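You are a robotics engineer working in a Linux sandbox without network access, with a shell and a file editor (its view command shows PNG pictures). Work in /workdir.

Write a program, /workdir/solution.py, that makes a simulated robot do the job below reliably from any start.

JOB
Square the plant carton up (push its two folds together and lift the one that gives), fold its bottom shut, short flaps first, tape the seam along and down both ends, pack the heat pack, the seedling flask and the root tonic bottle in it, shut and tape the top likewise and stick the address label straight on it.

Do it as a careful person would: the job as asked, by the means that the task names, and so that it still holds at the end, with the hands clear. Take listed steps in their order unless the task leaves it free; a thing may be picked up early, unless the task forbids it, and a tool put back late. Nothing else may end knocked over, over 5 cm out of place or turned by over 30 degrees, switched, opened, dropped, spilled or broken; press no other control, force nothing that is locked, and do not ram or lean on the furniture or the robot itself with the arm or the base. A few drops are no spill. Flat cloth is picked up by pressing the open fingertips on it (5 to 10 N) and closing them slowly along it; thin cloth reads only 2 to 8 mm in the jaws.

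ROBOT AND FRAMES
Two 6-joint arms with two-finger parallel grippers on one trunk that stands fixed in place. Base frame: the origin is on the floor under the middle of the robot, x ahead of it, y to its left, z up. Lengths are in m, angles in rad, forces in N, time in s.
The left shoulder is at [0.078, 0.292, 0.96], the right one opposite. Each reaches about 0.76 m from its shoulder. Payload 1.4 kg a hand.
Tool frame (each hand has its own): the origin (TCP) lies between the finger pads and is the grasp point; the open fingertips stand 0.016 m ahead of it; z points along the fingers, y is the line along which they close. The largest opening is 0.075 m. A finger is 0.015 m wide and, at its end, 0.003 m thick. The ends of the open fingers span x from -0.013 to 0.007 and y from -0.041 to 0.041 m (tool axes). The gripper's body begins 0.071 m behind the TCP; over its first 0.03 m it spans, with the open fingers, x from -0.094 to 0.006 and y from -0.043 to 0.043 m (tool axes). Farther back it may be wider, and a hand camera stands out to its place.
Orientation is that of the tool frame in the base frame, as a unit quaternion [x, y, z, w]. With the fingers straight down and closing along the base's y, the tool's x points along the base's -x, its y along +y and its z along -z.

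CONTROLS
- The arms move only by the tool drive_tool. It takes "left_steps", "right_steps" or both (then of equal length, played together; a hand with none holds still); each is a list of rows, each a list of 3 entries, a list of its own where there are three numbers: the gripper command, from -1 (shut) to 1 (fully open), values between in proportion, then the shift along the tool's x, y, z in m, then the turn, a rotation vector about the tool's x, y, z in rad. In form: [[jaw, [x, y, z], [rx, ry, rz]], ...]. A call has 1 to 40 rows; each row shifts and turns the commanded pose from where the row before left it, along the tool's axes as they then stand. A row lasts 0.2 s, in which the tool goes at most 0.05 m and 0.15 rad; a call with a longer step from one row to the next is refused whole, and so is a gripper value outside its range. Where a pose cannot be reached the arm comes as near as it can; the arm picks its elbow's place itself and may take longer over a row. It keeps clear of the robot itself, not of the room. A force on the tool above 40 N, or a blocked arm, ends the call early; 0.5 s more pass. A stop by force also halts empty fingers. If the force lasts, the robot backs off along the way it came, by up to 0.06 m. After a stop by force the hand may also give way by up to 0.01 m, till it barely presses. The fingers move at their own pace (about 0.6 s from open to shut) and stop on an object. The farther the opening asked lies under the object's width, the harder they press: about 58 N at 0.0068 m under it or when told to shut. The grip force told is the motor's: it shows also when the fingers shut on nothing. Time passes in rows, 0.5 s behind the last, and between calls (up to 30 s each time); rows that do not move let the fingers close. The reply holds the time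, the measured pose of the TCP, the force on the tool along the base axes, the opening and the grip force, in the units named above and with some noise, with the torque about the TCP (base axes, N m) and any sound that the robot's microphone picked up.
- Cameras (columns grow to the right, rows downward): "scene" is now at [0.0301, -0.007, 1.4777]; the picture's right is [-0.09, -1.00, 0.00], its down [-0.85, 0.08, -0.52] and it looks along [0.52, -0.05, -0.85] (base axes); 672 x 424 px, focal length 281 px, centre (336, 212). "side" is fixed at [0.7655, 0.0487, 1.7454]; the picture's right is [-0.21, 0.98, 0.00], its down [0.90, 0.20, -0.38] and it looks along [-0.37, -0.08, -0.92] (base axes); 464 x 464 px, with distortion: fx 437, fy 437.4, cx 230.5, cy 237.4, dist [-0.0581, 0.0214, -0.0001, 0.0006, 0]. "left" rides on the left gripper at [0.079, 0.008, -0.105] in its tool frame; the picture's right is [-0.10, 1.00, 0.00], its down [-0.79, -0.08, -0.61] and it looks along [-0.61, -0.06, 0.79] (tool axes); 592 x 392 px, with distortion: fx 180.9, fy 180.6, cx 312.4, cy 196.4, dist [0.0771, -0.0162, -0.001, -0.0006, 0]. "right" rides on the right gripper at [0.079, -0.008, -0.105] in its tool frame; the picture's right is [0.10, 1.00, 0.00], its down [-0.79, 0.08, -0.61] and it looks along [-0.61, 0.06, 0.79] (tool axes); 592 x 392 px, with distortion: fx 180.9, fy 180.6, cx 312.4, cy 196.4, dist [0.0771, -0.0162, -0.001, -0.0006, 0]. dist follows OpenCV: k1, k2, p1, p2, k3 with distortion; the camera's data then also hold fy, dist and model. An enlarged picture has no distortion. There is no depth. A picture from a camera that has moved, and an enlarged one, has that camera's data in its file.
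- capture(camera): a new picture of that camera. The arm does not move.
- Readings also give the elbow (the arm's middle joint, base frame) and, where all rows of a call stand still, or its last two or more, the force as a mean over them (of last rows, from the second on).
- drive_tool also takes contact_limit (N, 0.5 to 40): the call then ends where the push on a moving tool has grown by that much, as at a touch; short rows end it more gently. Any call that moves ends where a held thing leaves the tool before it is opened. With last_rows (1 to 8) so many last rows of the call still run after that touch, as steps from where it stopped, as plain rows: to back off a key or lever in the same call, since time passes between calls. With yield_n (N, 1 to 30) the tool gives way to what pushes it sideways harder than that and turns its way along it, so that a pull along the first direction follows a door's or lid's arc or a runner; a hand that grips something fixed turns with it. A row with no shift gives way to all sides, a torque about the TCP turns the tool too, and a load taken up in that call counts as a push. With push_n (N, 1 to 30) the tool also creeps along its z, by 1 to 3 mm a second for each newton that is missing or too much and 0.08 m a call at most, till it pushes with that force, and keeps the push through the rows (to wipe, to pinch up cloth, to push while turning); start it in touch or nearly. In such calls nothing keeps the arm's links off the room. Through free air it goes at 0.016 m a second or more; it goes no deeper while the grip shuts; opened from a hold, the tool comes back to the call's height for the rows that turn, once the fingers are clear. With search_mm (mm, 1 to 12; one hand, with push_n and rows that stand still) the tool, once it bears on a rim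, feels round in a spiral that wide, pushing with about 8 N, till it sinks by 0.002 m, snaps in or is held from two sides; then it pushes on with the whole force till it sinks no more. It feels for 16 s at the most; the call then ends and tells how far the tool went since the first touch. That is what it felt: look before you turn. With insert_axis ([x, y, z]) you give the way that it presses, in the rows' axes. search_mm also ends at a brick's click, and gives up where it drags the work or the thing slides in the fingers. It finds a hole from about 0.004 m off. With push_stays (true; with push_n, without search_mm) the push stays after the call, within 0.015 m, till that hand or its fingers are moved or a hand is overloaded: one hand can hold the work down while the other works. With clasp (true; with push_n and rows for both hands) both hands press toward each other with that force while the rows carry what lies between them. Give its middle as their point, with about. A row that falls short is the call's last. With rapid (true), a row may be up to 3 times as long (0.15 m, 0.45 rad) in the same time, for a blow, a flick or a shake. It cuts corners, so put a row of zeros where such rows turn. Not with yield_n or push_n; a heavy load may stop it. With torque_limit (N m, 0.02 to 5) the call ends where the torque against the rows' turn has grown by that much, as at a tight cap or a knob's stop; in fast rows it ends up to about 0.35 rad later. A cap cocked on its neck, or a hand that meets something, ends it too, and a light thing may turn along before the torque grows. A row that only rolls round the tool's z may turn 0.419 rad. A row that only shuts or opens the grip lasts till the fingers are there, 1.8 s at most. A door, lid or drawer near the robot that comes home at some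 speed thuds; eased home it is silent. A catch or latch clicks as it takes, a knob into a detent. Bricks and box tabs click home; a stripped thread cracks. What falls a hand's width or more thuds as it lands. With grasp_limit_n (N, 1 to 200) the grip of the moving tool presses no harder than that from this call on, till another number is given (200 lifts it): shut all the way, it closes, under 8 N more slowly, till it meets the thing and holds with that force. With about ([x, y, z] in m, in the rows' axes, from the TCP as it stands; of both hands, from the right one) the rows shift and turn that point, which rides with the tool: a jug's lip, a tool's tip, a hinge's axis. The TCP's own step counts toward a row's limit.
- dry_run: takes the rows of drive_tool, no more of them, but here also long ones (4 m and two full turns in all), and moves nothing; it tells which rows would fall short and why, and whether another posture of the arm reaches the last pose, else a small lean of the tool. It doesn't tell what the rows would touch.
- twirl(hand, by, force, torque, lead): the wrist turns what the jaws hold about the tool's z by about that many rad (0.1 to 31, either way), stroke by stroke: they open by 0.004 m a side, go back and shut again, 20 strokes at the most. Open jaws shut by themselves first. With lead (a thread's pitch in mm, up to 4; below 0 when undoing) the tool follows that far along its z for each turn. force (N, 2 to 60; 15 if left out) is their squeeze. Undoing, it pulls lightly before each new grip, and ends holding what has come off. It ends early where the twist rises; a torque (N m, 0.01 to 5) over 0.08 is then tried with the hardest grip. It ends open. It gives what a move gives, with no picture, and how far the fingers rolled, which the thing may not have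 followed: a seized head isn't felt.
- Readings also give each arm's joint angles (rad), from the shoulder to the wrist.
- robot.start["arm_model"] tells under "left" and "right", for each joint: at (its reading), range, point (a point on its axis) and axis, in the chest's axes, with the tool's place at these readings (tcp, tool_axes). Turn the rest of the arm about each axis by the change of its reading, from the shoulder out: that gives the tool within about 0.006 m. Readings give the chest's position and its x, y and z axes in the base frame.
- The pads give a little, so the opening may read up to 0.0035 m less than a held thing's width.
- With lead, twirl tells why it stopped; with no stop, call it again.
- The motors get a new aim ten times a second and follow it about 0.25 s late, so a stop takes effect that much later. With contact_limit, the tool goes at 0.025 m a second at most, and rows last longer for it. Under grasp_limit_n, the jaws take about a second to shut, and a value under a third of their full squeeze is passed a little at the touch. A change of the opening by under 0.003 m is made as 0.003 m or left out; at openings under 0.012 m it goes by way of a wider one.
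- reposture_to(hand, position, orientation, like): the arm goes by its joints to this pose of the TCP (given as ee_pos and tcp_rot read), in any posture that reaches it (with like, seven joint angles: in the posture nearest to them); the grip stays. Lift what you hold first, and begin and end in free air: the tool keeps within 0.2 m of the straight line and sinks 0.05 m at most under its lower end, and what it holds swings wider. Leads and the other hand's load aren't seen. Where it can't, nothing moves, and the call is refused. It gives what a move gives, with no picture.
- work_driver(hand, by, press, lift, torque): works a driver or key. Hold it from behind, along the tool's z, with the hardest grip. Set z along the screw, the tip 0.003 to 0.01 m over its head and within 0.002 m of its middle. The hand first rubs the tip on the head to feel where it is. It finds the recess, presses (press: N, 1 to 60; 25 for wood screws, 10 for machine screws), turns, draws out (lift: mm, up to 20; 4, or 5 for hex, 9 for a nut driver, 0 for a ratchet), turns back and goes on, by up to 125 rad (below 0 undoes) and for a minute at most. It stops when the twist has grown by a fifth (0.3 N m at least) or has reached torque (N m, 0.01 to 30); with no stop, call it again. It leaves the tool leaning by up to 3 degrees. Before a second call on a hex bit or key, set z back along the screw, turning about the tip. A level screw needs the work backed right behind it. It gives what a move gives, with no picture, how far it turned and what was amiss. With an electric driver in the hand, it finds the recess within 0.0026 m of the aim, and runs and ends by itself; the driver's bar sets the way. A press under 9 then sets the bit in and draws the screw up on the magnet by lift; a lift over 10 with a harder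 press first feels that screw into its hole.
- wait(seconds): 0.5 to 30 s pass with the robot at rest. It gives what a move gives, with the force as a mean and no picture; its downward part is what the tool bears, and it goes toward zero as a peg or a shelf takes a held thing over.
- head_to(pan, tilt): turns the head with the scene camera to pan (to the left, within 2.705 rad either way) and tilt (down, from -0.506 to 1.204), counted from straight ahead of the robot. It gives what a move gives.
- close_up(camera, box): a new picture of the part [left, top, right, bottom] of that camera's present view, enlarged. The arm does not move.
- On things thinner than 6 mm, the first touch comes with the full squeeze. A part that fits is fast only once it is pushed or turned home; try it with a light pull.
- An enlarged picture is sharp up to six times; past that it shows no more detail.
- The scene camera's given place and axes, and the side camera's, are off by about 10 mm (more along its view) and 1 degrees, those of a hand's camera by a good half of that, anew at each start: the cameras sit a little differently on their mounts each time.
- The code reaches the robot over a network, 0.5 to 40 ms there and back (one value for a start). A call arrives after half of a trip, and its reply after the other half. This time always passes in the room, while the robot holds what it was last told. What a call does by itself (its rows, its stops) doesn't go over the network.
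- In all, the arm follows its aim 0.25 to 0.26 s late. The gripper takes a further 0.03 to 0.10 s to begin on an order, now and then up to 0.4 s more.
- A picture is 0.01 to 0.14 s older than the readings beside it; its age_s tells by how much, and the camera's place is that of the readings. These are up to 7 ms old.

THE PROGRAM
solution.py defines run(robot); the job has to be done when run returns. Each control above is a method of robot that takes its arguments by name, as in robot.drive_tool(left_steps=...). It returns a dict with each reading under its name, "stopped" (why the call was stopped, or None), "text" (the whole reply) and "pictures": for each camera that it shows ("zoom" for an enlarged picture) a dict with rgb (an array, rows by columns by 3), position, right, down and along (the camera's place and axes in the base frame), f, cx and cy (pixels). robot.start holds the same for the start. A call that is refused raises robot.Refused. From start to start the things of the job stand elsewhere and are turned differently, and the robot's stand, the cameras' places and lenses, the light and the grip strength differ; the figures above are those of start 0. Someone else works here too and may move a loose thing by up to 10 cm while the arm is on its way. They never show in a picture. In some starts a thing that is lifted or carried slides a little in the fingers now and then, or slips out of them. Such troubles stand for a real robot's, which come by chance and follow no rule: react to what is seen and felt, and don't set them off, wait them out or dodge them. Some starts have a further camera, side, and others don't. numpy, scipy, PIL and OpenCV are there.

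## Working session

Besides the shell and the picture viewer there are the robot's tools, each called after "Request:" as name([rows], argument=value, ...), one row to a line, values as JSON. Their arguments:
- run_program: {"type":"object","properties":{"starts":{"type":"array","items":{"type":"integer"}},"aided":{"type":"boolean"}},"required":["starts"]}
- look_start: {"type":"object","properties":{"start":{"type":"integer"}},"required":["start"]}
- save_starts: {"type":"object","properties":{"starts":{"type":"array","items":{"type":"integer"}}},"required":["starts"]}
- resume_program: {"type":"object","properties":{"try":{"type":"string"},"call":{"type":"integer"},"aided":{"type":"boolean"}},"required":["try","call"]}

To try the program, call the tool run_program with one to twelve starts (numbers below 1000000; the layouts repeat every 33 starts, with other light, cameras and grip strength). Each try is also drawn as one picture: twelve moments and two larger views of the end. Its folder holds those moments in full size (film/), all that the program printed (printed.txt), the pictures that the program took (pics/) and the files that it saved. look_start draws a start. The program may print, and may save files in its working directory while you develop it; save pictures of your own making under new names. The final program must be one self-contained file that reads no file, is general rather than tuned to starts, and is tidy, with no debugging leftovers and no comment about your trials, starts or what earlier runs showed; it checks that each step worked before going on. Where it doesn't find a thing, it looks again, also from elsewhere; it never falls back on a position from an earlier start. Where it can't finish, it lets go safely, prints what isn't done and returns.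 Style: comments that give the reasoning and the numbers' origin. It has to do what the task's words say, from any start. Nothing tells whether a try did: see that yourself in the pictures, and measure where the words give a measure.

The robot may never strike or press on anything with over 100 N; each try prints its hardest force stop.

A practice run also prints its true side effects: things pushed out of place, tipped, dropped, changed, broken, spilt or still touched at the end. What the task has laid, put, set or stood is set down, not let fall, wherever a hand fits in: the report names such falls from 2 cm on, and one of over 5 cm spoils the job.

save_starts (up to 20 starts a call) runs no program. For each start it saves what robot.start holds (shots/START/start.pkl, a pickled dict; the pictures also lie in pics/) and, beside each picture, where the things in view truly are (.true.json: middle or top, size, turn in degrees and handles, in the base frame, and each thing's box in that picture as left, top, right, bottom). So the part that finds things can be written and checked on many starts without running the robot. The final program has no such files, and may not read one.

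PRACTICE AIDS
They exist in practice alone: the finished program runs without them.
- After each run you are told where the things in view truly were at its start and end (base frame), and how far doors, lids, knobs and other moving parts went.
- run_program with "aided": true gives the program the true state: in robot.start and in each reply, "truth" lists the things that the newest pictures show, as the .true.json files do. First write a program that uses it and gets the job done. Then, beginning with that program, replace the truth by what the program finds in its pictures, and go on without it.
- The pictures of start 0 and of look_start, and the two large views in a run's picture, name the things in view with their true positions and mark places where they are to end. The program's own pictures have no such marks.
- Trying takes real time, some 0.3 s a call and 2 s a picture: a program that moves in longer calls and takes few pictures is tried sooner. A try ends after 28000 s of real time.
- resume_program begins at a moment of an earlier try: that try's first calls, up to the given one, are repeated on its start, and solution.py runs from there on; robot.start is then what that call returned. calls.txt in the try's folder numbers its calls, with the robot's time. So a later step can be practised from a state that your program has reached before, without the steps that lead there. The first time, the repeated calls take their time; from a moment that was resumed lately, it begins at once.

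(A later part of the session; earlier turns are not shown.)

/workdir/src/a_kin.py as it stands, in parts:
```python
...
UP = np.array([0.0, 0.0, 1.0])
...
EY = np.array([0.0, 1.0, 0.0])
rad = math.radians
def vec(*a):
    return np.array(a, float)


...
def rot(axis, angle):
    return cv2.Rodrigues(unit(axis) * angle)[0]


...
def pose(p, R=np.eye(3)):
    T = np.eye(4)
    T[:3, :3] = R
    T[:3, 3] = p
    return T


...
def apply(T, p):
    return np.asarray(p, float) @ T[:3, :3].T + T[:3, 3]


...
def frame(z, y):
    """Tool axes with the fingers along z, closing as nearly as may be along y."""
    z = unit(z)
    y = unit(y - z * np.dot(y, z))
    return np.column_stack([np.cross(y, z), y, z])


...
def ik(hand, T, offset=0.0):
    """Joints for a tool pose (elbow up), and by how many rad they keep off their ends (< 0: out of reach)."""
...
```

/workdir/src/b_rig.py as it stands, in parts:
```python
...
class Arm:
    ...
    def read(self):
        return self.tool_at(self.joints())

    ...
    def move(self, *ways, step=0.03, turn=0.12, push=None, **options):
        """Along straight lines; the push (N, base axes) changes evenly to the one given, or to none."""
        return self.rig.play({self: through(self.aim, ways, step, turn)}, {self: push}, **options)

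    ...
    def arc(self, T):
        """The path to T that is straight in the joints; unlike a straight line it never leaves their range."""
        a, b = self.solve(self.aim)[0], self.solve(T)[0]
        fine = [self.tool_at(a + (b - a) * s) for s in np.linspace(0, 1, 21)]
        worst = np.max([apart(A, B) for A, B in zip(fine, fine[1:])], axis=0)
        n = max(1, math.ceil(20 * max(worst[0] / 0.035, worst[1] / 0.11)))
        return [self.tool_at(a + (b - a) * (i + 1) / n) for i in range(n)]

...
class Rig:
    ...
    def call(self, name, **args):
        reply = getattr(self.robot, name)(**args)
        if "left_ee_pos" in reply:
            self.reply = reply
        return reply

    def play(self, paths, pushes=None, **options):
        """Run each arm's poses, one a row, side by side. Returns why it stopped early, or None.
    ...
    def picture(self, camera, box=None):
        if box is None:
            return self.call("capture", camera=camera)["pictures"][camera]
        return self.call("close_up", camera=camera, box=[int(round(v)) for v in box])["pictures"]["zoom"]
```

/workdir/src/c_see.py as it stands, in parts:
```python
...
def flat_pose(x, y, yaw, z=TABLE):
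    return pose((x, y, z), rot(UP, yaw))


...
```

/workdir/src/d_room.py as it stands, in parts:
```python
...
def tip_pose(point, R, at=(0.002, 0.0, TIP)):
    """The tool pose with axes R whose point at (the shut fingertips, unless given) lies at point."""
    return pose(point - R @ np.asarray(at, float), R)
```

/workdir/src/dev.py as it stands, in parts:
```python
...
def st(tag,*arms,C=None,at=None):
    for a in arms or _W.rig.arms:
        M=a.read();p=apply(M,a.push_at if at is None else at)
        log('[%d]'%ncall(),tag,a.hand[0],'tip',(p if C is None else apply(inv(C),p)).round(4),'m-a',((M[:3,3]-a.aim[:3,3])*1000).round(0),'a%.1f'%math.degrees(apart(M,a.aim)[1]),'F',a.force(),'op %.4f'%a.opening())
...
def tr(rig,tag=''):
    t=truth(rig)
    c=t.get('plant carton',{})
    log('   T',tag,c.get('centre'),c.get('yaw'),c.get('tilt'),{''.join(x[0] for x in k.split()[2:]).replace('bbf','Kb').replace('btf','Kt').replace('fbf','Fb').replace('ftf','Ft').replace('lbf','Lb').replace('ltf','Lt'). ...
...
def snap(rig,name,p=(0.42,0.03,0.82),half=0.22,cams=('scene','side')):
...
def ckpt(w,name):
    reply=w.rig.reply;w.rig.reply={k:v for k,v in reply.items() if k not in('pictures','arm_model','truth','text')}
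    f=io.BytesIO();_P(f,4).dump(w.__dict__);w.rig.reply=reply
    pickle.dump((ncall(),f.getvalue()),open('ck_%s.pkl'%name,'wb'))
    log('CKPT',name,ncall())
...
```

View /tmp/a.png

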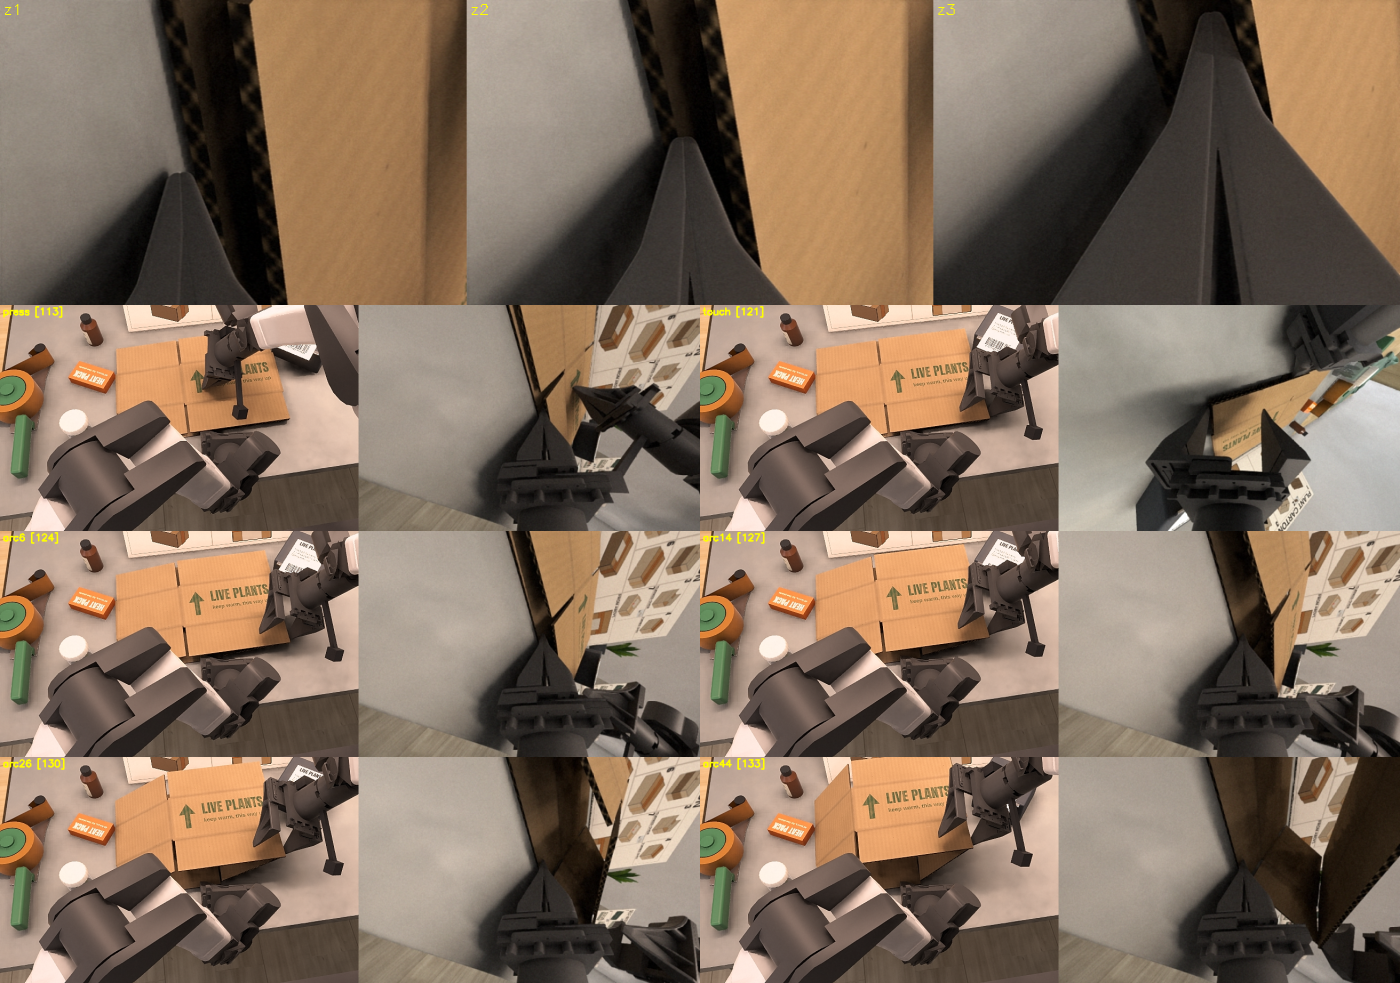

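```bash
cd /workdir
cat > exp/e18.py <<'E'
def main(w):
    rig,eyes=w.rig,w.eyes
    L,R=rig.arms
    C=flat_pose(*w.flat);Y=C[:3,1];X=C[:3,0]
    RR=R.aim[:3,:3];padR=R.push_at
    def TA(y,z): return tip_pose(apply(C,(-0.10,y,z)),RR,padR)
    def arcp(th): return TA(-0.035-0.14*math.cos(th)-0.003*math.sin(th),0.002+0.14*math.sin(th))
    def go(a,b,f=0):
        t=rad(b)
        rig.play({R:[arcp(rad(t)) for t in np.linspace(a,b,int(abs(b-a)/4)+2)[1:]]},{R:f*(UP*math.cos(t)+Y*math.sin(t))})
    def show(tag,pic=True):
        if pic: snap(rig,tag,cams=('scene','left'))
        else: rig.picture('left')
        st(tag,R,C=C);tr(rig)
    go(44,10);show('back10',0)
    go(10,70,2);show('70',0)
    go(70,30);show('back30',0)
    go(30,90,2);show('90')
    go(90,50);show('back50',0)
    rig.call('wait',seconds=10);show('w',0)
    go(50,105,2);show('105')
    go(105,60);show('back60',0)
    ckpt(w,'b105')
    go(60,120,2);show('120')
    go(120,70);show('back70')
    rig.call('wait',seconds=20);show('w',0)
    ckpt(w,'b120')
E
./mk exp/e18.py 22 a44
```

```text
resume try runs/022_start17 call 133
```

Request:
resume_program(try="runs/022_start17", call=133, aided=true)

```text
start 17: the program ran to its end; ended at 218 s after 26 calls; force stops 0; side effects: mo carton right bottom is still touched; mo carton front bottom is still touched; picture: runs/023_start17/film.png
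truly, at the start (base frame, m): plant carton middle [0.467, 0.049, 0.742], turned -86.0 degrees; heat pack middle [0.593, 0.217, 0.751], turned 60.0 degrees; plant carton inside top [0.418, 0.046, 0.818], turned -86.0 degrees; seedling flask middle [0.442, 0.234, 0.779], turned 173.0 degrees; root tonic bottle middle [0.711, 0.214, 0.781], turned 143.0 degrees; address label middle [0.585, -0.263, 0.815], turned -128.0 degrees; plant carton back bottom flap middle [0.383, -0.106, 0.751], turned to 0.0 degrees (shut 90.0, open 0.0); plant carton front bottom flap middle [0.374, 0.044, 0.742], turned to 0.0 degrees (shut 90.0, open 0.0); plant carton left bottom flap middle [0.375, 0.079, 0.748], turned to 0.0 degrees (shut 90.0, open 0.0); plant carton back wall middle [0.477, -0.1, 0.751], turned to 178.0 degrees (shut 90.0, open 0.0); plant carton left wall middle [0.465, 0.085, 0.748], turned to 2.0 degrees (shut 90.0, open 0.0); plant carton back top flap middle [0.57, -0.094, 0.751], turned to 0.0 degrees (shut 90.0, open 0.0); plant carton front top flap middle [0.561, 0.055, 0.742], turned to 0.0 degrees (shut 90.0, open 0.0); plant carton left top flap middle [0.555, 0.09, 0.748], turned to 0.0 degrees (shut 90.0, open 0.0); green tape gun middle [0.517, 0.37, 0.769], turned 1.0 degrees
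truly, at the end (base frame, m): plant carton middle [0.544, 0.057, 0.742], turned -90.0 degrees; heat pack middle [0.593, 0.231, 0.751], turned 61.0 degrees; plant carton inside top [0.494, 0.056, 0.819], turned -90.0 degrees; seedling flask middle [0.442, 0.234, 0.779], turned 173.0 degrees; root tonic bottle middle [0.711, 0.214, 0.781], turned 143.0 degrees; address label middle [0.585, -0.264, 0.815], turned -128.0 degrees; plant carton front bottom flap middle [0.45, 0.056, 0.742], turned to -0.1 degrees (shut 90.0, open 0.0); plant carton back bottom flap middle [0.45, -0.002, 0.885], turned to -2.1 degrees (shut 90.0, open 0.0); plant carton right bottom flap middle [0.455, -0.083, 0.812], turned to 1.8 degrees (shut 90.0, open 0.0); plant carton back wall middle [0.544, -0.001, 0.884], turned to 112.8 degrees (shut 90.0, open 0.0); plant carton right wall middle [0.544, -0.084, 0.812], turned to 67.2 degrees (shut 90.0, open 0.0); plant carton left bottom flap middle [0.454, 0.139, 0.814], turned to 0.1 degrees (shut 90.0, open 0.0); plant carton left wall middle [0.543, 0.139, 0.814], turned to 67.2 degrees (shut 90.0, open 0.0); plant carton right top flap middle [0.634, -0.084, 0.812], turned to 0.2 degrees (shut 90.0, open 0.0); plant carton back top flap middle [0.638, -0.001, 0.884], turned to -0.1 degrees (shut 90.0, open 0.0); plant carton front top flap middle [0.638, 0.057, 0.742], turned to 0.7 degrees (shut 90.0, open 0.0)
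truly, parts that move: plant carton back bottom flap turns from 90 (shut) to 0 (open) degrees: 0 at the start, -6.3 to 0 on the way, -2.1 at the end; plant carton front bottom flap turns from 90 (shut) to 0 (open) degrees: 0 at the start, -0.5 to 0.3 on the way, -0.1 at the end; plant carton left bottom flap turns from 90 (shut) to 0 (open) degrees: 0 at the start, 0 to 0.1 on the way, 0.1 at the end; plant carton back wall turns from 90 (shut) to 0 (open) degrees: 178 at the start, 64.2 to 178 on the way, 112.8 at the end; plant carton left wall turns from 90 (shut) to 0 (open) degrees: 2 at the start, 2 to 115.8 on the way, 67.2 at the end; plant carton back top flap turns from 90 (shut) to 0 (open) degrees: 0 at the start, -0.1 to 0 on the way, -0.1 at the end; plant carton front top flap turns from 90 (shut) to 0 (open) degrees: 0 at the start, 0 to 0.8 on the way, 0.7 at the end; plant carton left top flap turns from 90 (shut) to 0 (open) degrees: 0 at the start, -0.4 to 0 on the way, -0.3 at the end
```

```bash
cd /workdir; R=$(./last); cat $R/log.txt; ./mont 2 700 $R/s_*.png
```

```text
[135] back10 r tip [-0.1013 -0.1711  0.0252] m-a [-1.  2. -1.] a0.5 F [0.4 0.  3.6] op 0.0751
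   T  [0.543, 0.056, 0.742] -90.0 0 {'Kb': -2.2, 'Kt': -0.1, 'bw': 164.4, 'Fb': -0.1, 'Ft': 0.7, 'Lb': 0.1, 'lw': 15.6, 'Rb': 1.3, 'rw': 15.6}
[137] 70 r tip [-0.1028 -0.0905  0.1272] m-a [-2. -4. -7.] a1.6 F [-0.6 -2.7 -2. ] op 0.0751
   T  [0.544, 0.056, 0.742] -90.0 0 {'Kb': -2.1, 'Kt': -0.1, 'bw': 116.7, 'Fb': -0.0, 'Ft': 0.7, 'Lb': 0.1, 'lw': 63.3, 'Rb': 5.4, 'Rt': 0.2, 'rw': 63.3}
[139] back30 r tip [-0.1031 -0.1587  0.0691] m-a [-2. -1. -3.] a0.9 F [0.6 0.6 1.8] op 0.0751
   T  [0.544, 0.056, 0.742] -90.0 0 {'Kb': -2.1, 'Kt': -0.1, 'bw': 150.5, 'Fb': -0.1, 'Lb': 0.1, 'lw': 29.5, 'Rb': 2.3, 'Rt': 0.2, 'rw': 29.5}
[142] 90 r tip [-0.1009 -0.0393  0.1417] m-a [-1. -1. -0.] a0.6 F [ 0.7 -2.8  2. ] op 0.0751
   T  [0.544, 0.056, 0.742] -90.0 0 {'Kb': -2.1, 'Kt': -0.1, 'bw': 94.8, 'Fb': -0.0, 'Ft': 0.7, 'Lb': 0.1, 'lw': 85.2, 'Rb': 5.3, 'Rt': 0.2, 'rw': 85.2}
[144] back50 r tip [-0.1018 -0.1292  0.107 ] m-a [-1. -2. -2.] a0.7 F [0.7 0.4 1.7] op 0.0751
   T  [0.544, 0.056, 0.742] -90.0 0 {'Kb': -2.1, 'Kt': -0.1, 'bw': 131.9, 'Fb': -0.1, 'Ft': 0.7, 'Lb': 0.1, 'lw': 48.1, 'Rb': 2.5, 'Rt': 0.2, 'rw': 48.1}
[146] w r tip [-0.1022 -0.1298  0.1061] m-a [-2. -2. -3.] a0.8 F [ 0.1 -0.2  0.5] op 0.0751
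   T  [0.544, 0.056, 0.742] -90.0 0 {'Kb': -2.1, 'Kt': -0.1, 'bw': 132.3, 'Fb': -0.1, 'Ft': 0.7, 'Lb': 0.1, 'lw': 47.7, 'Rb': 2.5, 'Rt': 0.2, 'rw': 47.7}
[149] 105 r tip [-0.1014 -0.0029  0.1371] m-a [-1. -1. -0.] a0.5 F [-5.6 -4.5  0.1] op 0.0751
   T  [0.544, 0.056, 0.742] -90.0 0 {'Kb': -2.1, 'Kt': -0.1, 'bw': 79.9, 'Fb': -0.0, 'Ft': 0.7, 'Lb': 0.1, 'lw': 100.1, 'Rb': 6.1, 'Rt': 0.2, 'rw': 100.1}
[151] back60 r tip [-0.1014 -0.1087  0.118 ] m-a [-1. -1. -6.] a0.9 F [4.8 1.7 1.1] op 0.0751
   T  [0.544, 0.056, 0.742] -90.0 0 {'Kb': -2.1, 'Kt': -0.1, 'bw': 122.7, 'Fb': -0.1, 'Ft': 0.7, 'Lb': 0.1, 'lw': 57.3, 'Rb': 2.2, 'Rt': 0.2, 'rw': 57.3}
CKPT b105 151
[154] 120 r tip [-0.1025  0.0302  0.1204] m-a [-2. -2. -3.] a1.0 F [-5.6 -6.4  0.6] op 0.0751
   T  [0.544, 0.056, 0.742] -90.0 0 {'Kb': -2.1, 'Kt': -0.1, 'bw': 64.2, 'Fb': -0.5, 'Ft': 0.7, 'Lb': 0.1, 'lw': 115.8, 'Rb': 5.9, 'Rt': 0.2, 'rw': 115.8}
[157] back70 r tip [-0.1021 -0.0867  0.1292] m-a [-2. -1. -5.] a0.7 F [ 6.3  1.9 -1.3] op 0.0751
   T  [0.544, 0.056, 0.742] -90.0 0 {'Kb': -2.1, 'Kt': -0.1, 'bw': 112.5, 'Fb': -0.1, 'Ft': 0.7, 'Lb': 0.1, 'lw': 67.5, 'Rb': 1.8, 'Rt': 0.2, 'rw': 67.5}
[159] w r tip [-0.1022 -0.0872  0.1295] m-a [-2. -1. -4.] a0.7 F [ 2.6  0.5 -1. ] op 0.0751
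   T  [0.544, 0.057, 0.742] -90.0 0 {'Kb': -2.1, 'Kt': -0.1, 'bw': 112.8, 'Fb': -0.1, 'Ft': 0.7, 'Lb': 0.1, 'lw': 67.2, 'Rb': 1.8, 'Rt': 0.2, 'rw': 67.2}
CKPT b120 159
```

View /tmp/a.png

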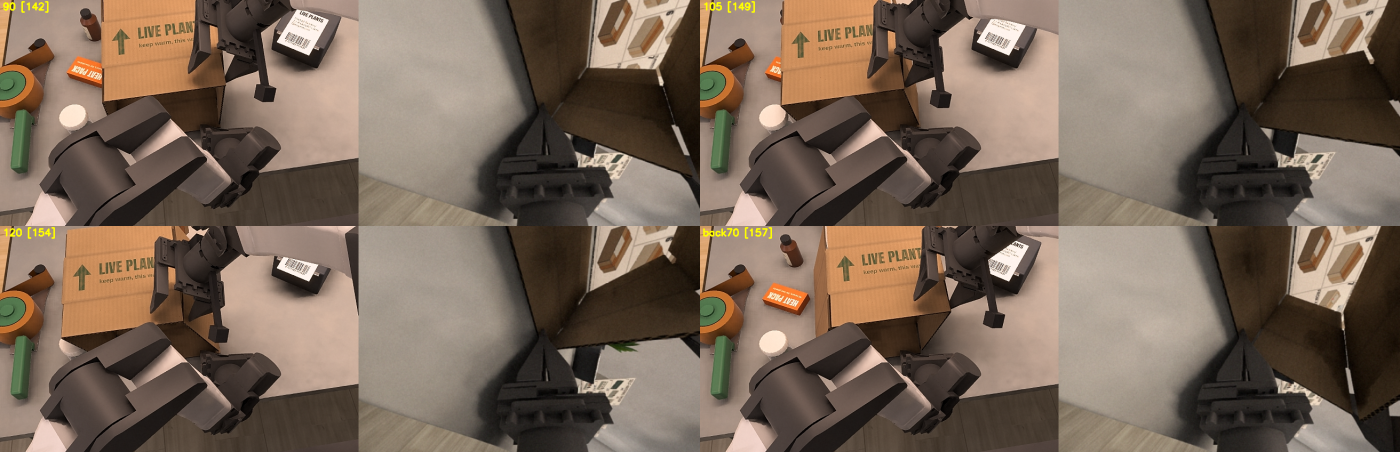

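```bash
cd /workdir; python3 - <<'E'
s=open('exp/e18.py').read()
s=s[:s.index("    go(44,10)")]+'''    go(70,20);show('back20')
    rig.call('wait',seconds=20);show('w',0)
    go(20,120,2);show('120',0);rig.call('wait',seconds=30);rig.call('wait',seconds=30);show('w',0)
    go(120,20);show('back20',0)
    go(20,124,2)
    R.push_at=padR
    for t in (132,140,148):
        R.move(arcp(rad(t)),step=0.01,push=2*Y-UP);show('o%d'%t)
    R.move(arcp(rad(135)),arcp(rad(120)),step=0.01);go(120,30);show('back30')
    rig.call('wait',seconds=20);show('w',0)
'''
open('exp/e19.py','w').write(s)
E
./mk exp/e19.py 23 b120
```

```text
resume try runs/023_start17 call 159
```

Request:
resume_program(try="runs/023_start17", call=159, aided=true)

```text
start 17: the program ran to its end; ended at 352 s after 28 calls; force stops 0; side effects: mo carton front bottom is still touched; picture: runs/024_start17/film.png
truly, at the start (base frame, m): plant carton middle [0.467, 0.049, 0.742], turned -86.0 degrees; heat pack middle [0.593, 0.217, 0.751], turned 60.0 degrees; plant carton inside top [0.418, 0.046, 0.818], turned -86.0 degrees; seedling flask middle [0.442, 0.234, 0.779], turned 173.0 degrees; root tonic bottle middle [0.711, 0.214, 0.781], turned 143.0 degrees; address label middle [0.585, -0.263, 0.815], turned -128.0 degrees; plant carton back bottom flap middle [0.383, -0.106, 0.751], turned to 0.0 degrees (shut 90.0, open 0.0); plant carton front bottom flap middle [0.374, 0.044, 0.742], turned to 0.0 degrees (shut 90.0, open 0.0); plant carton left bottom flap middle [0.375, 0.079, 0.748], turned to 0.0 degrees (shut 90.0, open 0.0); plant carton back wall middle [0.477, -0.1, 0.751], turned to 178.0 degrees (shut 90.0, open 0.0); plant carton left wall middle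 [0.465, 0.085, 0.748], turned to 2.0 degrees (shut 90.0, open 0.0); plant carton back top flap middle [0.57, -0.094, 0.751], turned to 0.0 degrees (shut 90.0, open 0.0); plant carton front top flap middle [0.561, 0.055, 0.742], turned to 0.0 degrees (shut 90.0, open 0.0); plant carton left top flap middle [0.555, 0.09, 0.748], turned to 0.0 degrees (shut 90.0, open 0.0); green tape gun middle [0.517, 0.37, 0.769], turned 1.0 degrees
truly, at the end (base frame, m): plant carton middle [0.545, 0.057, 0.742], turned -90.0 degrees; heat pack middle [0.593, 0.242, 0.751], turned 61.0 degrees; plant carton inside top [0.495, 0.057, 0.819], turned -90.0 degrees; seedling flask middle [0.442, 0.269, 0.779], turned 171.0 degrees; root tonic bottle middle [0.711, 0.214, 0.781], turned 143.0 degrees; address label middle [0.585, -0.264, 0.815], turned -128.0 degrees; plant carton front bottom flap middle [0.451, 0.057, 0.742], turned to -0.0 degrees (shut 90.0, open 0.0); plant carton right bottom flap middle [0.455, -0.058, 0.818], turned to 1.5 degrees (shut 90.0, open 0.0); plant carton right wall middle [0.545, -0.059, 0.819], turned to 87.2 degrees (shut 90.0, open 0.0); plant carton back bottom flap middle [0.451, 0.049, 0.895], turned to 0.8 degrees (shut 90.0, open 0.0); plant carton left bottom flap middle [0.454, 0.164, 0.819], turned to 1.3 degrees (shut 90.0, open 0.0); plant carton back wall middle [0.545, 0.05, 0.895], turned to 92.8 degrees (shut 90.0, open 0.0); label feeder middle [0.605, -0.279, 0.777], turned -128.0 degrees; plant carton right top flap middle [0.635, -0.058, 0.818], turned to 0.2 degrees (shut 90.0, open 0.0); plant carton left wall middle [0.544, 0.165, 0.819], turned to 87.2 degrees (shut 90.0, open 0.0); plant carton front top flap middle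 [0.639, 0.057, 0.742], turned to 1.0 degrees (shut 90.0, open 0.0)
truly, parts that move: plant carton back bottom flap turns from 90 (shut) to 0 (open) degrees: 0 at the start, -2.2 to 4.4 on the way, 0.8 at the end; plant carton front bottom flap turns from 90 (shut) to 0 (open) degrees: 0 at the start, -2.9 to 0.7 on the way, -0 at the end; plant carton left bottom flap turns from 90 (shut) to 0 (open) degrees: 0 at the start, 0 to 1.3 on the way, 1.3 at the end; plant carton back wall turns from 90 (shut) to 0 (open) degrees: 178 at the start, 45 to 178 on the way, 92.8 at the end; plant carton left wall turns from 90 (shut) to 0 (open) degrees: 2 at the start, 2 to 135 on the way, 87.2 at the end; plant carton back top flap turns from 90 (shut) to 0 (open) degrees: 0 at the start, -0.1 to 0 on the way, -0.1 at the end; plant carton front top flap turns from 90 (shut) to 0 (open) degrees: 0 at the start, 0 to 1.1 on the way, 1 at the end; plant carton left top flap turns from 90 (shut) to 0 (open) degrees: 0 at the start, 0 to 0 on the way, 0 at the end
```

```bash
cd /workdir; R=$(./last); cat $R/log.txt | cut -c1-170; ./mont 2 600 $R/s_*.png
```

```text
[162] back20 r tip [-0.1    -0.1675  0.0513] m-a [0. 0. 1.] a0.2 F [0.1 0.4 3.2] op 0.0751
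   T  [0.544, 0.057, 0.742] -90.0 0 {'Kb': 2.1, 'Kt': -0.1, 'bw': 143.4, 'Fb': -0.1, 'Lb': 0.1, 'lw': 36.6, 'Rb': 0.1, 'Rt': 0.2, 'rw': 36.6}
[164] w r tip [-0.1007 -0.1678  0.0501] m-a [-0. -0.  0.] a0.4 F [-0.2 -0.5  2.4] op 0.0751
   T  [0.544, 0.057, 0.742] -90.0 0 {'Kb': 2.0, 'Kt': -0.1, 'bw': 144.1, 'Fb': -0.1, 'Lb': 0.1, 'lw': 35.9, 'Rb': 0.1, 'Rt': 0.2, 'rw': 35.9}
[166] 120 r tip [-0.1035  0.0317  0.1216] m-a [-3. -1. -2.] a0.8 F [-5.4 -5.1  0.7] op 0.0751
   T  [0.544, 0.057, 0.742] -90.0 0 {'Kb': 0.8, 'Kt': -0.1, 'bw': 63.5, 'Fb': -0.2, 'Ft': 0.7, 'Lb': 0.1, 'lw': 116.5, 'Rb': 5.1, 'Rt': 0.2, 'rw': 116.5}
[169] w r tip [-0.103   0.0338  0.1207] m-a [-3.  2. -3.] a0.8 F [-2.5 -3.7  1.5] op 0.0751
   T  [0.544, 0.057, 0.742] -90.0 0 {'Kb': 0.7, 'Kt': -0.1, 'bw': 62.4, 'Fb': -0.2, 'Ft': 0.7, 'Lb': 0.1, 'lw': 117.6, 'Rb': 4.9, 'Rt': 0.2, 'rw': 117.6}
[171] back20 r tip [-0.1028 -0.1622  0.056 ] m-a [-3.  4.  7.] a1.9 F [-0.6  0.5  3.6] op 0.0751
   T  [0.544, 0.057, 0.742] -90.0 1 {'Kb': 4.4, 'Kt': -0.1, 'bw': 138.4, 'Fb': 0.7, 'Lb': 0.1, 'lw': 41.6, 'Rb': -1.6, 'Rt': 0.2, 'rw': 41.6}
[175] o132 r tip [-0.1033  0.0559  0.106 ] m-a [-3. -0. -0.] a0.6 F [-8.7 -7.3  1.3] op 0.0751
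   T  [0.545, 0.057, 0.742] -90.0 0 {'Kb': 1.1, 'Kt': -0.1, 'bw': 50.8, 'Fb': -1.2, 'Ft': 0.7, 'Lb': 1.2, 'lw': 129.2, 'Rb': 4.7, 'Rt': 0.2, 'rw': 129.2}
[178] o140 r tip [-0.1033  0.0661  0.0974] m-a [-3. -4.  5.] a0.7 F [ -7.4 -10.    4.8] op 0.0751
   T  [0.545, 0.057, 0.743] -90.0 1 {'Kb': 0.8, 'Kt': -0.1, 'bw': 45.0, 'Fb': -1.7, 'Ft': 0.7, 'Lb': 1.3, 'lw': 135.0, 'Rb': 4.6, 'Rt': 0.2, 'rw': 135.0}
[181] o148 r tip [-0.1024  0.0686  0.0967] m-a [ -1. -13.  20.] a1.8 F [ -9.5 -15.2  10.7] op 0.0751
   T  [0.545, 0.057, 0.743] -90.0 1 {'Kb': 0.8, 'Kt': -0.1, 'bw': 45.0, 'Fb': -2.9, 'Ft': 1.0, 'Lb': 1.3, 'lw': 135.0, 'Rb': 6.3, 'Rt': 0.2, 'rw': 135.0}
[185] back30 r tip [-0.1027 -0.1562  0.0715] m-a [-2.  2. -1.] a0.7 F [-2.3  0.5  2. ] op 0.0751
   T  [0.545, 0.057, 0.742] -90.0 0 {'Kb': 0.8, 'bw': 92.8, 'Fb': -0.0, 'Ft': 1.0, 'Lb': 1.3, 'lw': 87.2, 'Rb': 1.5, 'Rt': 0.2, 'rw': 87.2}
[187] w r tip [-0.1032 -0.1572  0.0705] m-a [-3.  1. -2.] a0.7 F [-1.3  0.7  1.6] op 0.0751
   T  [0.545, 0.057, 0.742] -90.0 0 {'Kb': 0.8, 'bw': 92.8, 'Fb': -0.0, 'Ft': 1.0, 'Lb': 1.3, 'lw': 87.2, 'Rb': 1.5, 'Rt': 0.2, 'rw': 87.2}
```

View /tmp/a.png

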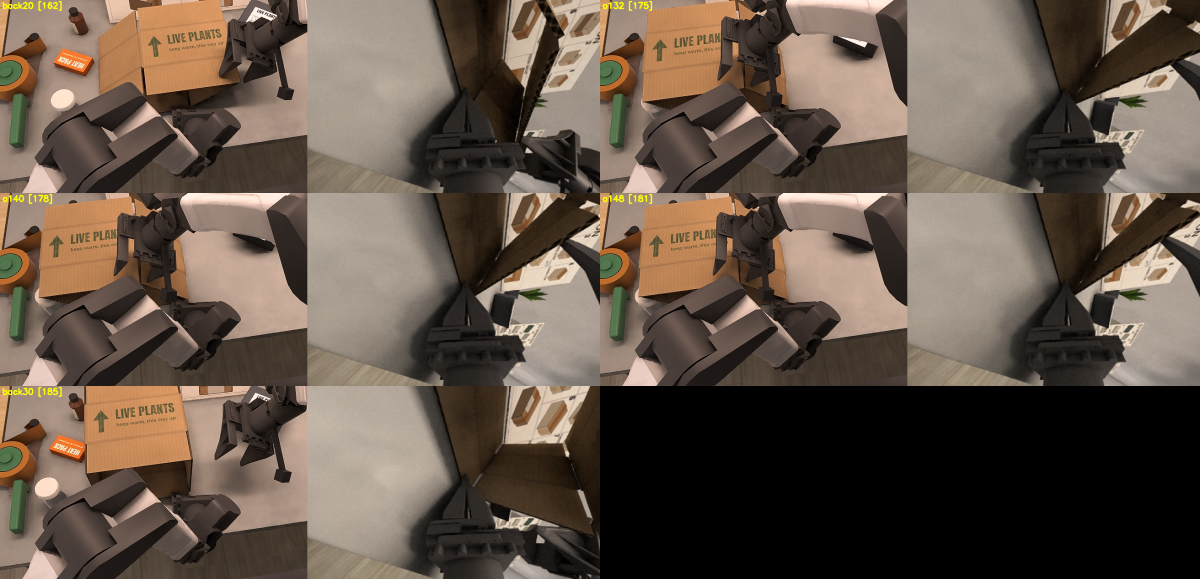

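```bash
cd /workdir
ls runs/009_start17 runs/010_start17 runs/01[1-6]_start*/ | grep -v "^s_" | head -70; grep -l gun exp/*.py; ls pics | head
```

```text
runs/009_start17:
calls.txt
ck_cal.pkl
film
film.png
log.txt
pics
printed.txt
rec.pkl
solution.py
tip_left_left.png
tip_left_scene.png
tip_right_right.png
tip_right_scene.png

runs/010_start17:
calls.txt
ck_drag.pkl
ck_sq.pkl
film
film.png
log.txt
pics
printed.txt
rec.pkl
solution.py

runs/011_start17/:
calls.txt
film
film.png
g0_xz.png
g1_yz.png
g2_xz.png
g3_yz.png
log.txt
pics
printed.txt
rec.pkl
solution.py

runs/012_start17/:
calls.txt
ck_gun.pkl
film
film.png
g_top.png
g_top2.png
h0.png
h1.png
log.txt
pics
printed.txt
rec.pkl
solution.py

runs/013_start17/:
calls.txt
ck_sq.pkl
ck_touch.pkl
film
film.png
log.txt
pics
printed.txt
rec.pkl
solution.py

runs/014_start17/:
calls.txt
exp/e2.py
exp/e7.py
```

```bash
cd /workdir; cat exp/e7.py; ./mont 2 700 runs/012_start17/g_top.png runs/012_start17/g_top2.png runs/012_start17/h0.png runs/012_start17/h1.png
```

```text
def main(w):
    rig,eyes=w.rig,w.eyes
    h='left';cam=eyes.lens('scene').T[:3,3]
    G=pose((0.424+0.02,0.351,0.769),rot(UP,rad(1))@frame(-UP,EY))
    rig.swing({h:shifted(G,(0,0,0.12))})
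    rig.settle(h,shifted(G,(0,0,0.08)))
    cv2.imwrite('h0.png',rig.picture('left')['rgb'][:,:,::-1])
    rig.move(h,G,step=0.02); rig.settle(h,G); st(rig,'at',[h])
    cv2.imwrite('h1.png',rig.picture('left')['rgb'][:,:,::-1])
    rig.grip(h,SHUT); st(rig,'grip',[h]); log(truth(rig).get('green tape gun'))
    rig.move(h,shifted(G,(0,0,0.15)),step=0.02); st(rig,'lift',[h])
    snap(rig,'lift',(0.5,0.35,0.9)); log(truth(rig).get('green tape gun'))
    ckpt(w,'gun')
    p=vec(0.42,0.05,1.0);s=unit(p-cam)
    k=0
    for name,R in (('top',frame(s,EY)),('a',frame(-EY,s)),('b',frame(-EY,-s)),('c',frame(unit(np.cross(s,EY))*-1,EY)),('d',frame(unit(np.cross(s,EY)),EY))):
        T=pose(p-R@vec(-0.15,0,0),R)
        log(name,rig.margin(h,T),T[:3,3])
        if rig.margin(h,T)<0: continue
        rig.swing({h:T});M=rig.read(h); st(rig,name,[h])
        v=eyes.close(apply(M,[(x,y,zz) for x in(-0.26,0.05) for y in (-.08,.08) for zz in(-0.03,0.03)]),margin=0)
        cv2.imwrite('g_%s.png'%name,v.rgb[:,:,::-1])
        v=eyes.close(apply(M,[(x,y,zz) for x in(-0.25,-0.13) for y in (-.04,.06) for zz in(-0.03,0.03)]),margin=0)
        cv2.imwrite('g_%s2.png'%name,v.rgb[:,:,::-1])
        log(truth(rig).get('green tape gun'))
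```

View /tmp/a.png

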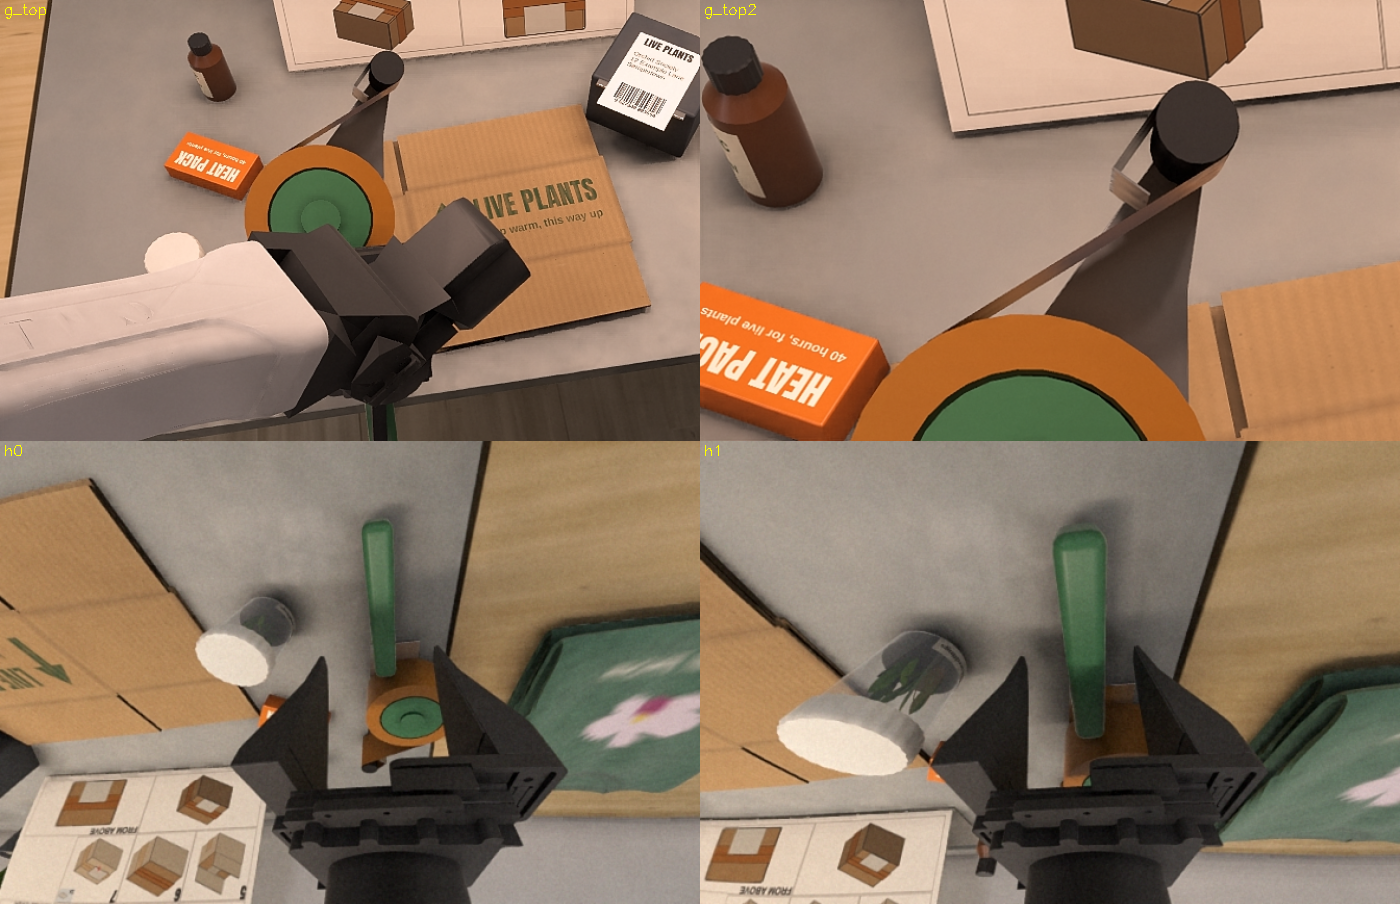

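```bash
cd /workdir; cat > /tmp/t.py <<'E'
exec(open('tools.py').read())
RC=vec(0.236,-0.033,0)
def grasp(beta,g0):
    # tool pose in gun frame
    return pose((g0,0,0),frame(vec(math.cos(beta),0,-math.sin(beta)),EY))
def gun_at(c,s,al):
    # roller centre c, advance s, alpha_top
    wv=np.cross(UP,s)   # w x UP = s -> w = UP x s
    g0,n0=-UP,-s
    g=g0*math.cos(al)-n0*math.sin(al);n=n0*math.cos(al)+g0*math.sin(al)
    R=np.column_stack([g,n,np.cross(g,n)])
    return pose(c-R@RC,R)
def path(c,psi,H):
    s=vec(math.cos(psi),math.sin(psi),0);c=vec(*c,H);e=0.1135+0.012
    return [gun_at(c-e*s-0.045*UP,s,rad(-12)),gun_at(c-e*s,s,rad(-15)),gun_at(c-0.11*s+0.012*UP,s,rad(-20)),gun_at(c+0.012*UP,s,rad(-35)),gun_at(c+0.11*s+0.012*UP,s,rad(-52)),gun_at(c+e*s-0.05*UP,s,rad(-52)),gun_at(c+e*s-0.05*UP,s,rad(-28))]
res=[]
for beta in (30,45,60,75,90,105):
  for g0 in (-0.03,0.03):
    Gr=grasp(rad(beta),g0)
    for psi in range(0,360,15):
      for x in np.arange(0.40,0.61,0.05):
        for y in np.arange(-0.1,0.21,0.05):
            ms=[]
            for H in (0.933,0.862):
                m=9
                for G in path((x,y),rad(psi),H):
                    m=min(m,ik('left',G@Gr)[1])
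                    if m<-0.1: break
                ms.append(m)
                if m<-0.1: break
            if min(ms)>0: res.append((min(ms),beta,g0,psi,x,y,*ms))
res.sort(reverse=True)
print(len(res))
seen={}
for r in res:
    k=(r[1],r[3])
    seen.setdefault(k,[]).append(r)
for k,v in seen.items(): print(k,len(v),np.round(v[0],2), 'y<=0.1:',[np.round(a,2) for a in v if a[5]<=0.101][:1])
E
time python3 /tmp/t.py
```

```text
0
real	0m4.295s
user	0m4.294s
sys	0m0.095s
```

```bash
cd /workdir; python3 - <<'E'
s=open('/tmp/t.py').read()
s=s[:s.index('res=[]')]
open('exp/gunkin.py','w').write(s)
E
cat > /tmp/t.py <<'E'
exec(open('exp/gunkin.py').read())
for hand,flip in (('left',0),('left',1),('right',0),('right',1)):
  for beta in (0,30,45,60,75,90,105,120):
    best={}
    for g0 in (-0.02,0.04):
      Gr=grasp(rad(beta),g0)@pose((0,0,0),rot(UP,math.pi*flip))
      for psi in range(0,360,15):
        for x in np.arange(0.35,0.61,0.05):
          for y in np.arange(-0.1,0.16,0.05):
            for H in (0.933,0.862):
                m=9;ms=[]
                for G in path((x,y),rad(psi),H):
                    ms.append(ik(hand,G@Gr)[1])
                    if min(ms)<best.get(H,(-9,))[0]: break
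                else: best[H]=(min(ms),g0,psi,x,y)
    print(hand,flip,beta,*[np.round(best[H],2) for H in best])
E
time python3 /tmp/t.py
```

```text
left 0 0 [ -0.42   0.04 180.     0.35   0.15] [ -0.13   0.04 165.     0.35   0.1 ]
left 0 30 [ -0.26   0.04 120.     0.35   0.05] [ -0.01   0.04 135.     0.4    0.1 ]
left 0 45 [ -0.1    0.04 105.     0.35   0.  ] [  0.16   0.04 120.     0.35   0.05]
left 0 60 [  0.11   0.04 105.     0.35   0.  ] [  0.16   0.04 120.     0.35   0.05]
left 0 75 [  0.04   0.04 105.     0.35   0.  ] [  0.08   0.04 120.     0.35   0.1 ]
left 0 90 [ -0.87   0.04 135.     0.55   0.05] [ -0.87   0.04 135.     0.55   0.05]
left 0 105 [-0.28 -0.02  0.    0.35  0.1 ] [-0.49 -0.02  0.    0.45  0.  ]
left 0 120 [ -0.43  -0.02 345.     0.35  -0.1 ] [-0.55  0.04 15.    0.55  0.  ]
left 1 0 [ -0.42   0.04 120.     0.35   0.15] [ -0.14   0.04 120.     0.35   0.15]
left 1 30 [ 0.04  0.04 90.    0.35  0.1 ] [ 0.44  0.04 90.    0.4   0.1 ]
left 1 45 [ 0.46  0.04 75.    0.35  0.05] [ 0.58  0.04 90.    0.4   0.05]
left 1 60 [ 0.64  0.04 90.    0.45  0.1 ] [ 0.73  0.04 60.    0.35 -0.1 ]
left 1 75 [ 0.86  0.04 90.    0.55  0.15] [ 0.84  0.04 75.    0.55  0.05]
left 1 90 [ 0.88 -0.02 75.    0.55  0.1 ] [ 0.82 -0.02 45.    0.45 -0.1 ]
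left 1 105 [ 0.69 -0.02 60.    0.55 -0.05] [ 0.59 -0.02 60.    0.6  -0.05]
left 1 120 [ 0.39 -0.02 60.    0.6  -0.1 ] [ 0.28 -0.02 60.    0.6  -0.1 ]
right 0 0 [ -0.45   0.04 225.     0.35  -0.1 ] [ -0.14   0.04 225.     0.35  -0.1 ]
right 0 30 [ -0.4    0.04 195.     0.4   -0.1 ] [  0.02   0.04 195.     0.4   -0.1 ]
right 0 45 [ -0.02   0.04 195.     0.35  -0.05] [  0.06   0.04 195.     0.4   -0.1 ]
right 0 60 [  0.13   0.04 195.     0.35  -0.05] [  0.01   0.04 195.     0.4   -0.1 ]
right 0 75 [  0.17   0.04 195.     0.35  -0.05] [  0.09   0.04 195.     0.4   -0.05]
right 0 90 [ -0.87  -0.02 195.     0.35  -0.05] [ -0.87  -0.02 195.     0.35  -0.05]
right 0 105 [-0.31 -0.02 75.    0.35 -0.05] [-0.47 -0.02 60.    0.5  -0.1 ]
right 0 120 [-0.45 -0.02 75.    0.45 -0.05] [ -0.53  -0.02 105.     0.35   0.15]
right 1 0 [ -0.49   0.04 195.     0.35  -0.1 ] [ -0.13   0.04 195.     0.35  -0.1 ]
right 1 30 [  0.06   0.04 165.     0.35  -0.1 ] [  0.45   0.04 165.     0.35  -0.05]
right 1 45 [  0.44   0.04 150.     0.35  -0.05] [  0.55   0.04 165.     0.4   -0.05]
right 1 60 [  0.62   0.04 165.     0.35   0.  ] [  0.72   0.04 165.     0.4    0.05]
right 1 75 [  0.84   0.04 135.     0.5   -0.1 ] [  0.87   0.04 135.     0.55   0.  ]
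right 1 90 [  0.89  -0.02 120.     0.55  -0.1 ] [  0.82  -0.02 120.     0.6   -0.05]
right 1 105 [  0.72  -0.02 135.     0.5    0.1 ] [  0.54  -0.02 135.     0.6    0.1 ]
right 1 120 [  0.39  -0.02 135.     0.55   0.15] [  0.29  -0.02 135.     0.6    0.15]
real	0m39.508s
user	0m39.611s
sys	0m0.076s
```

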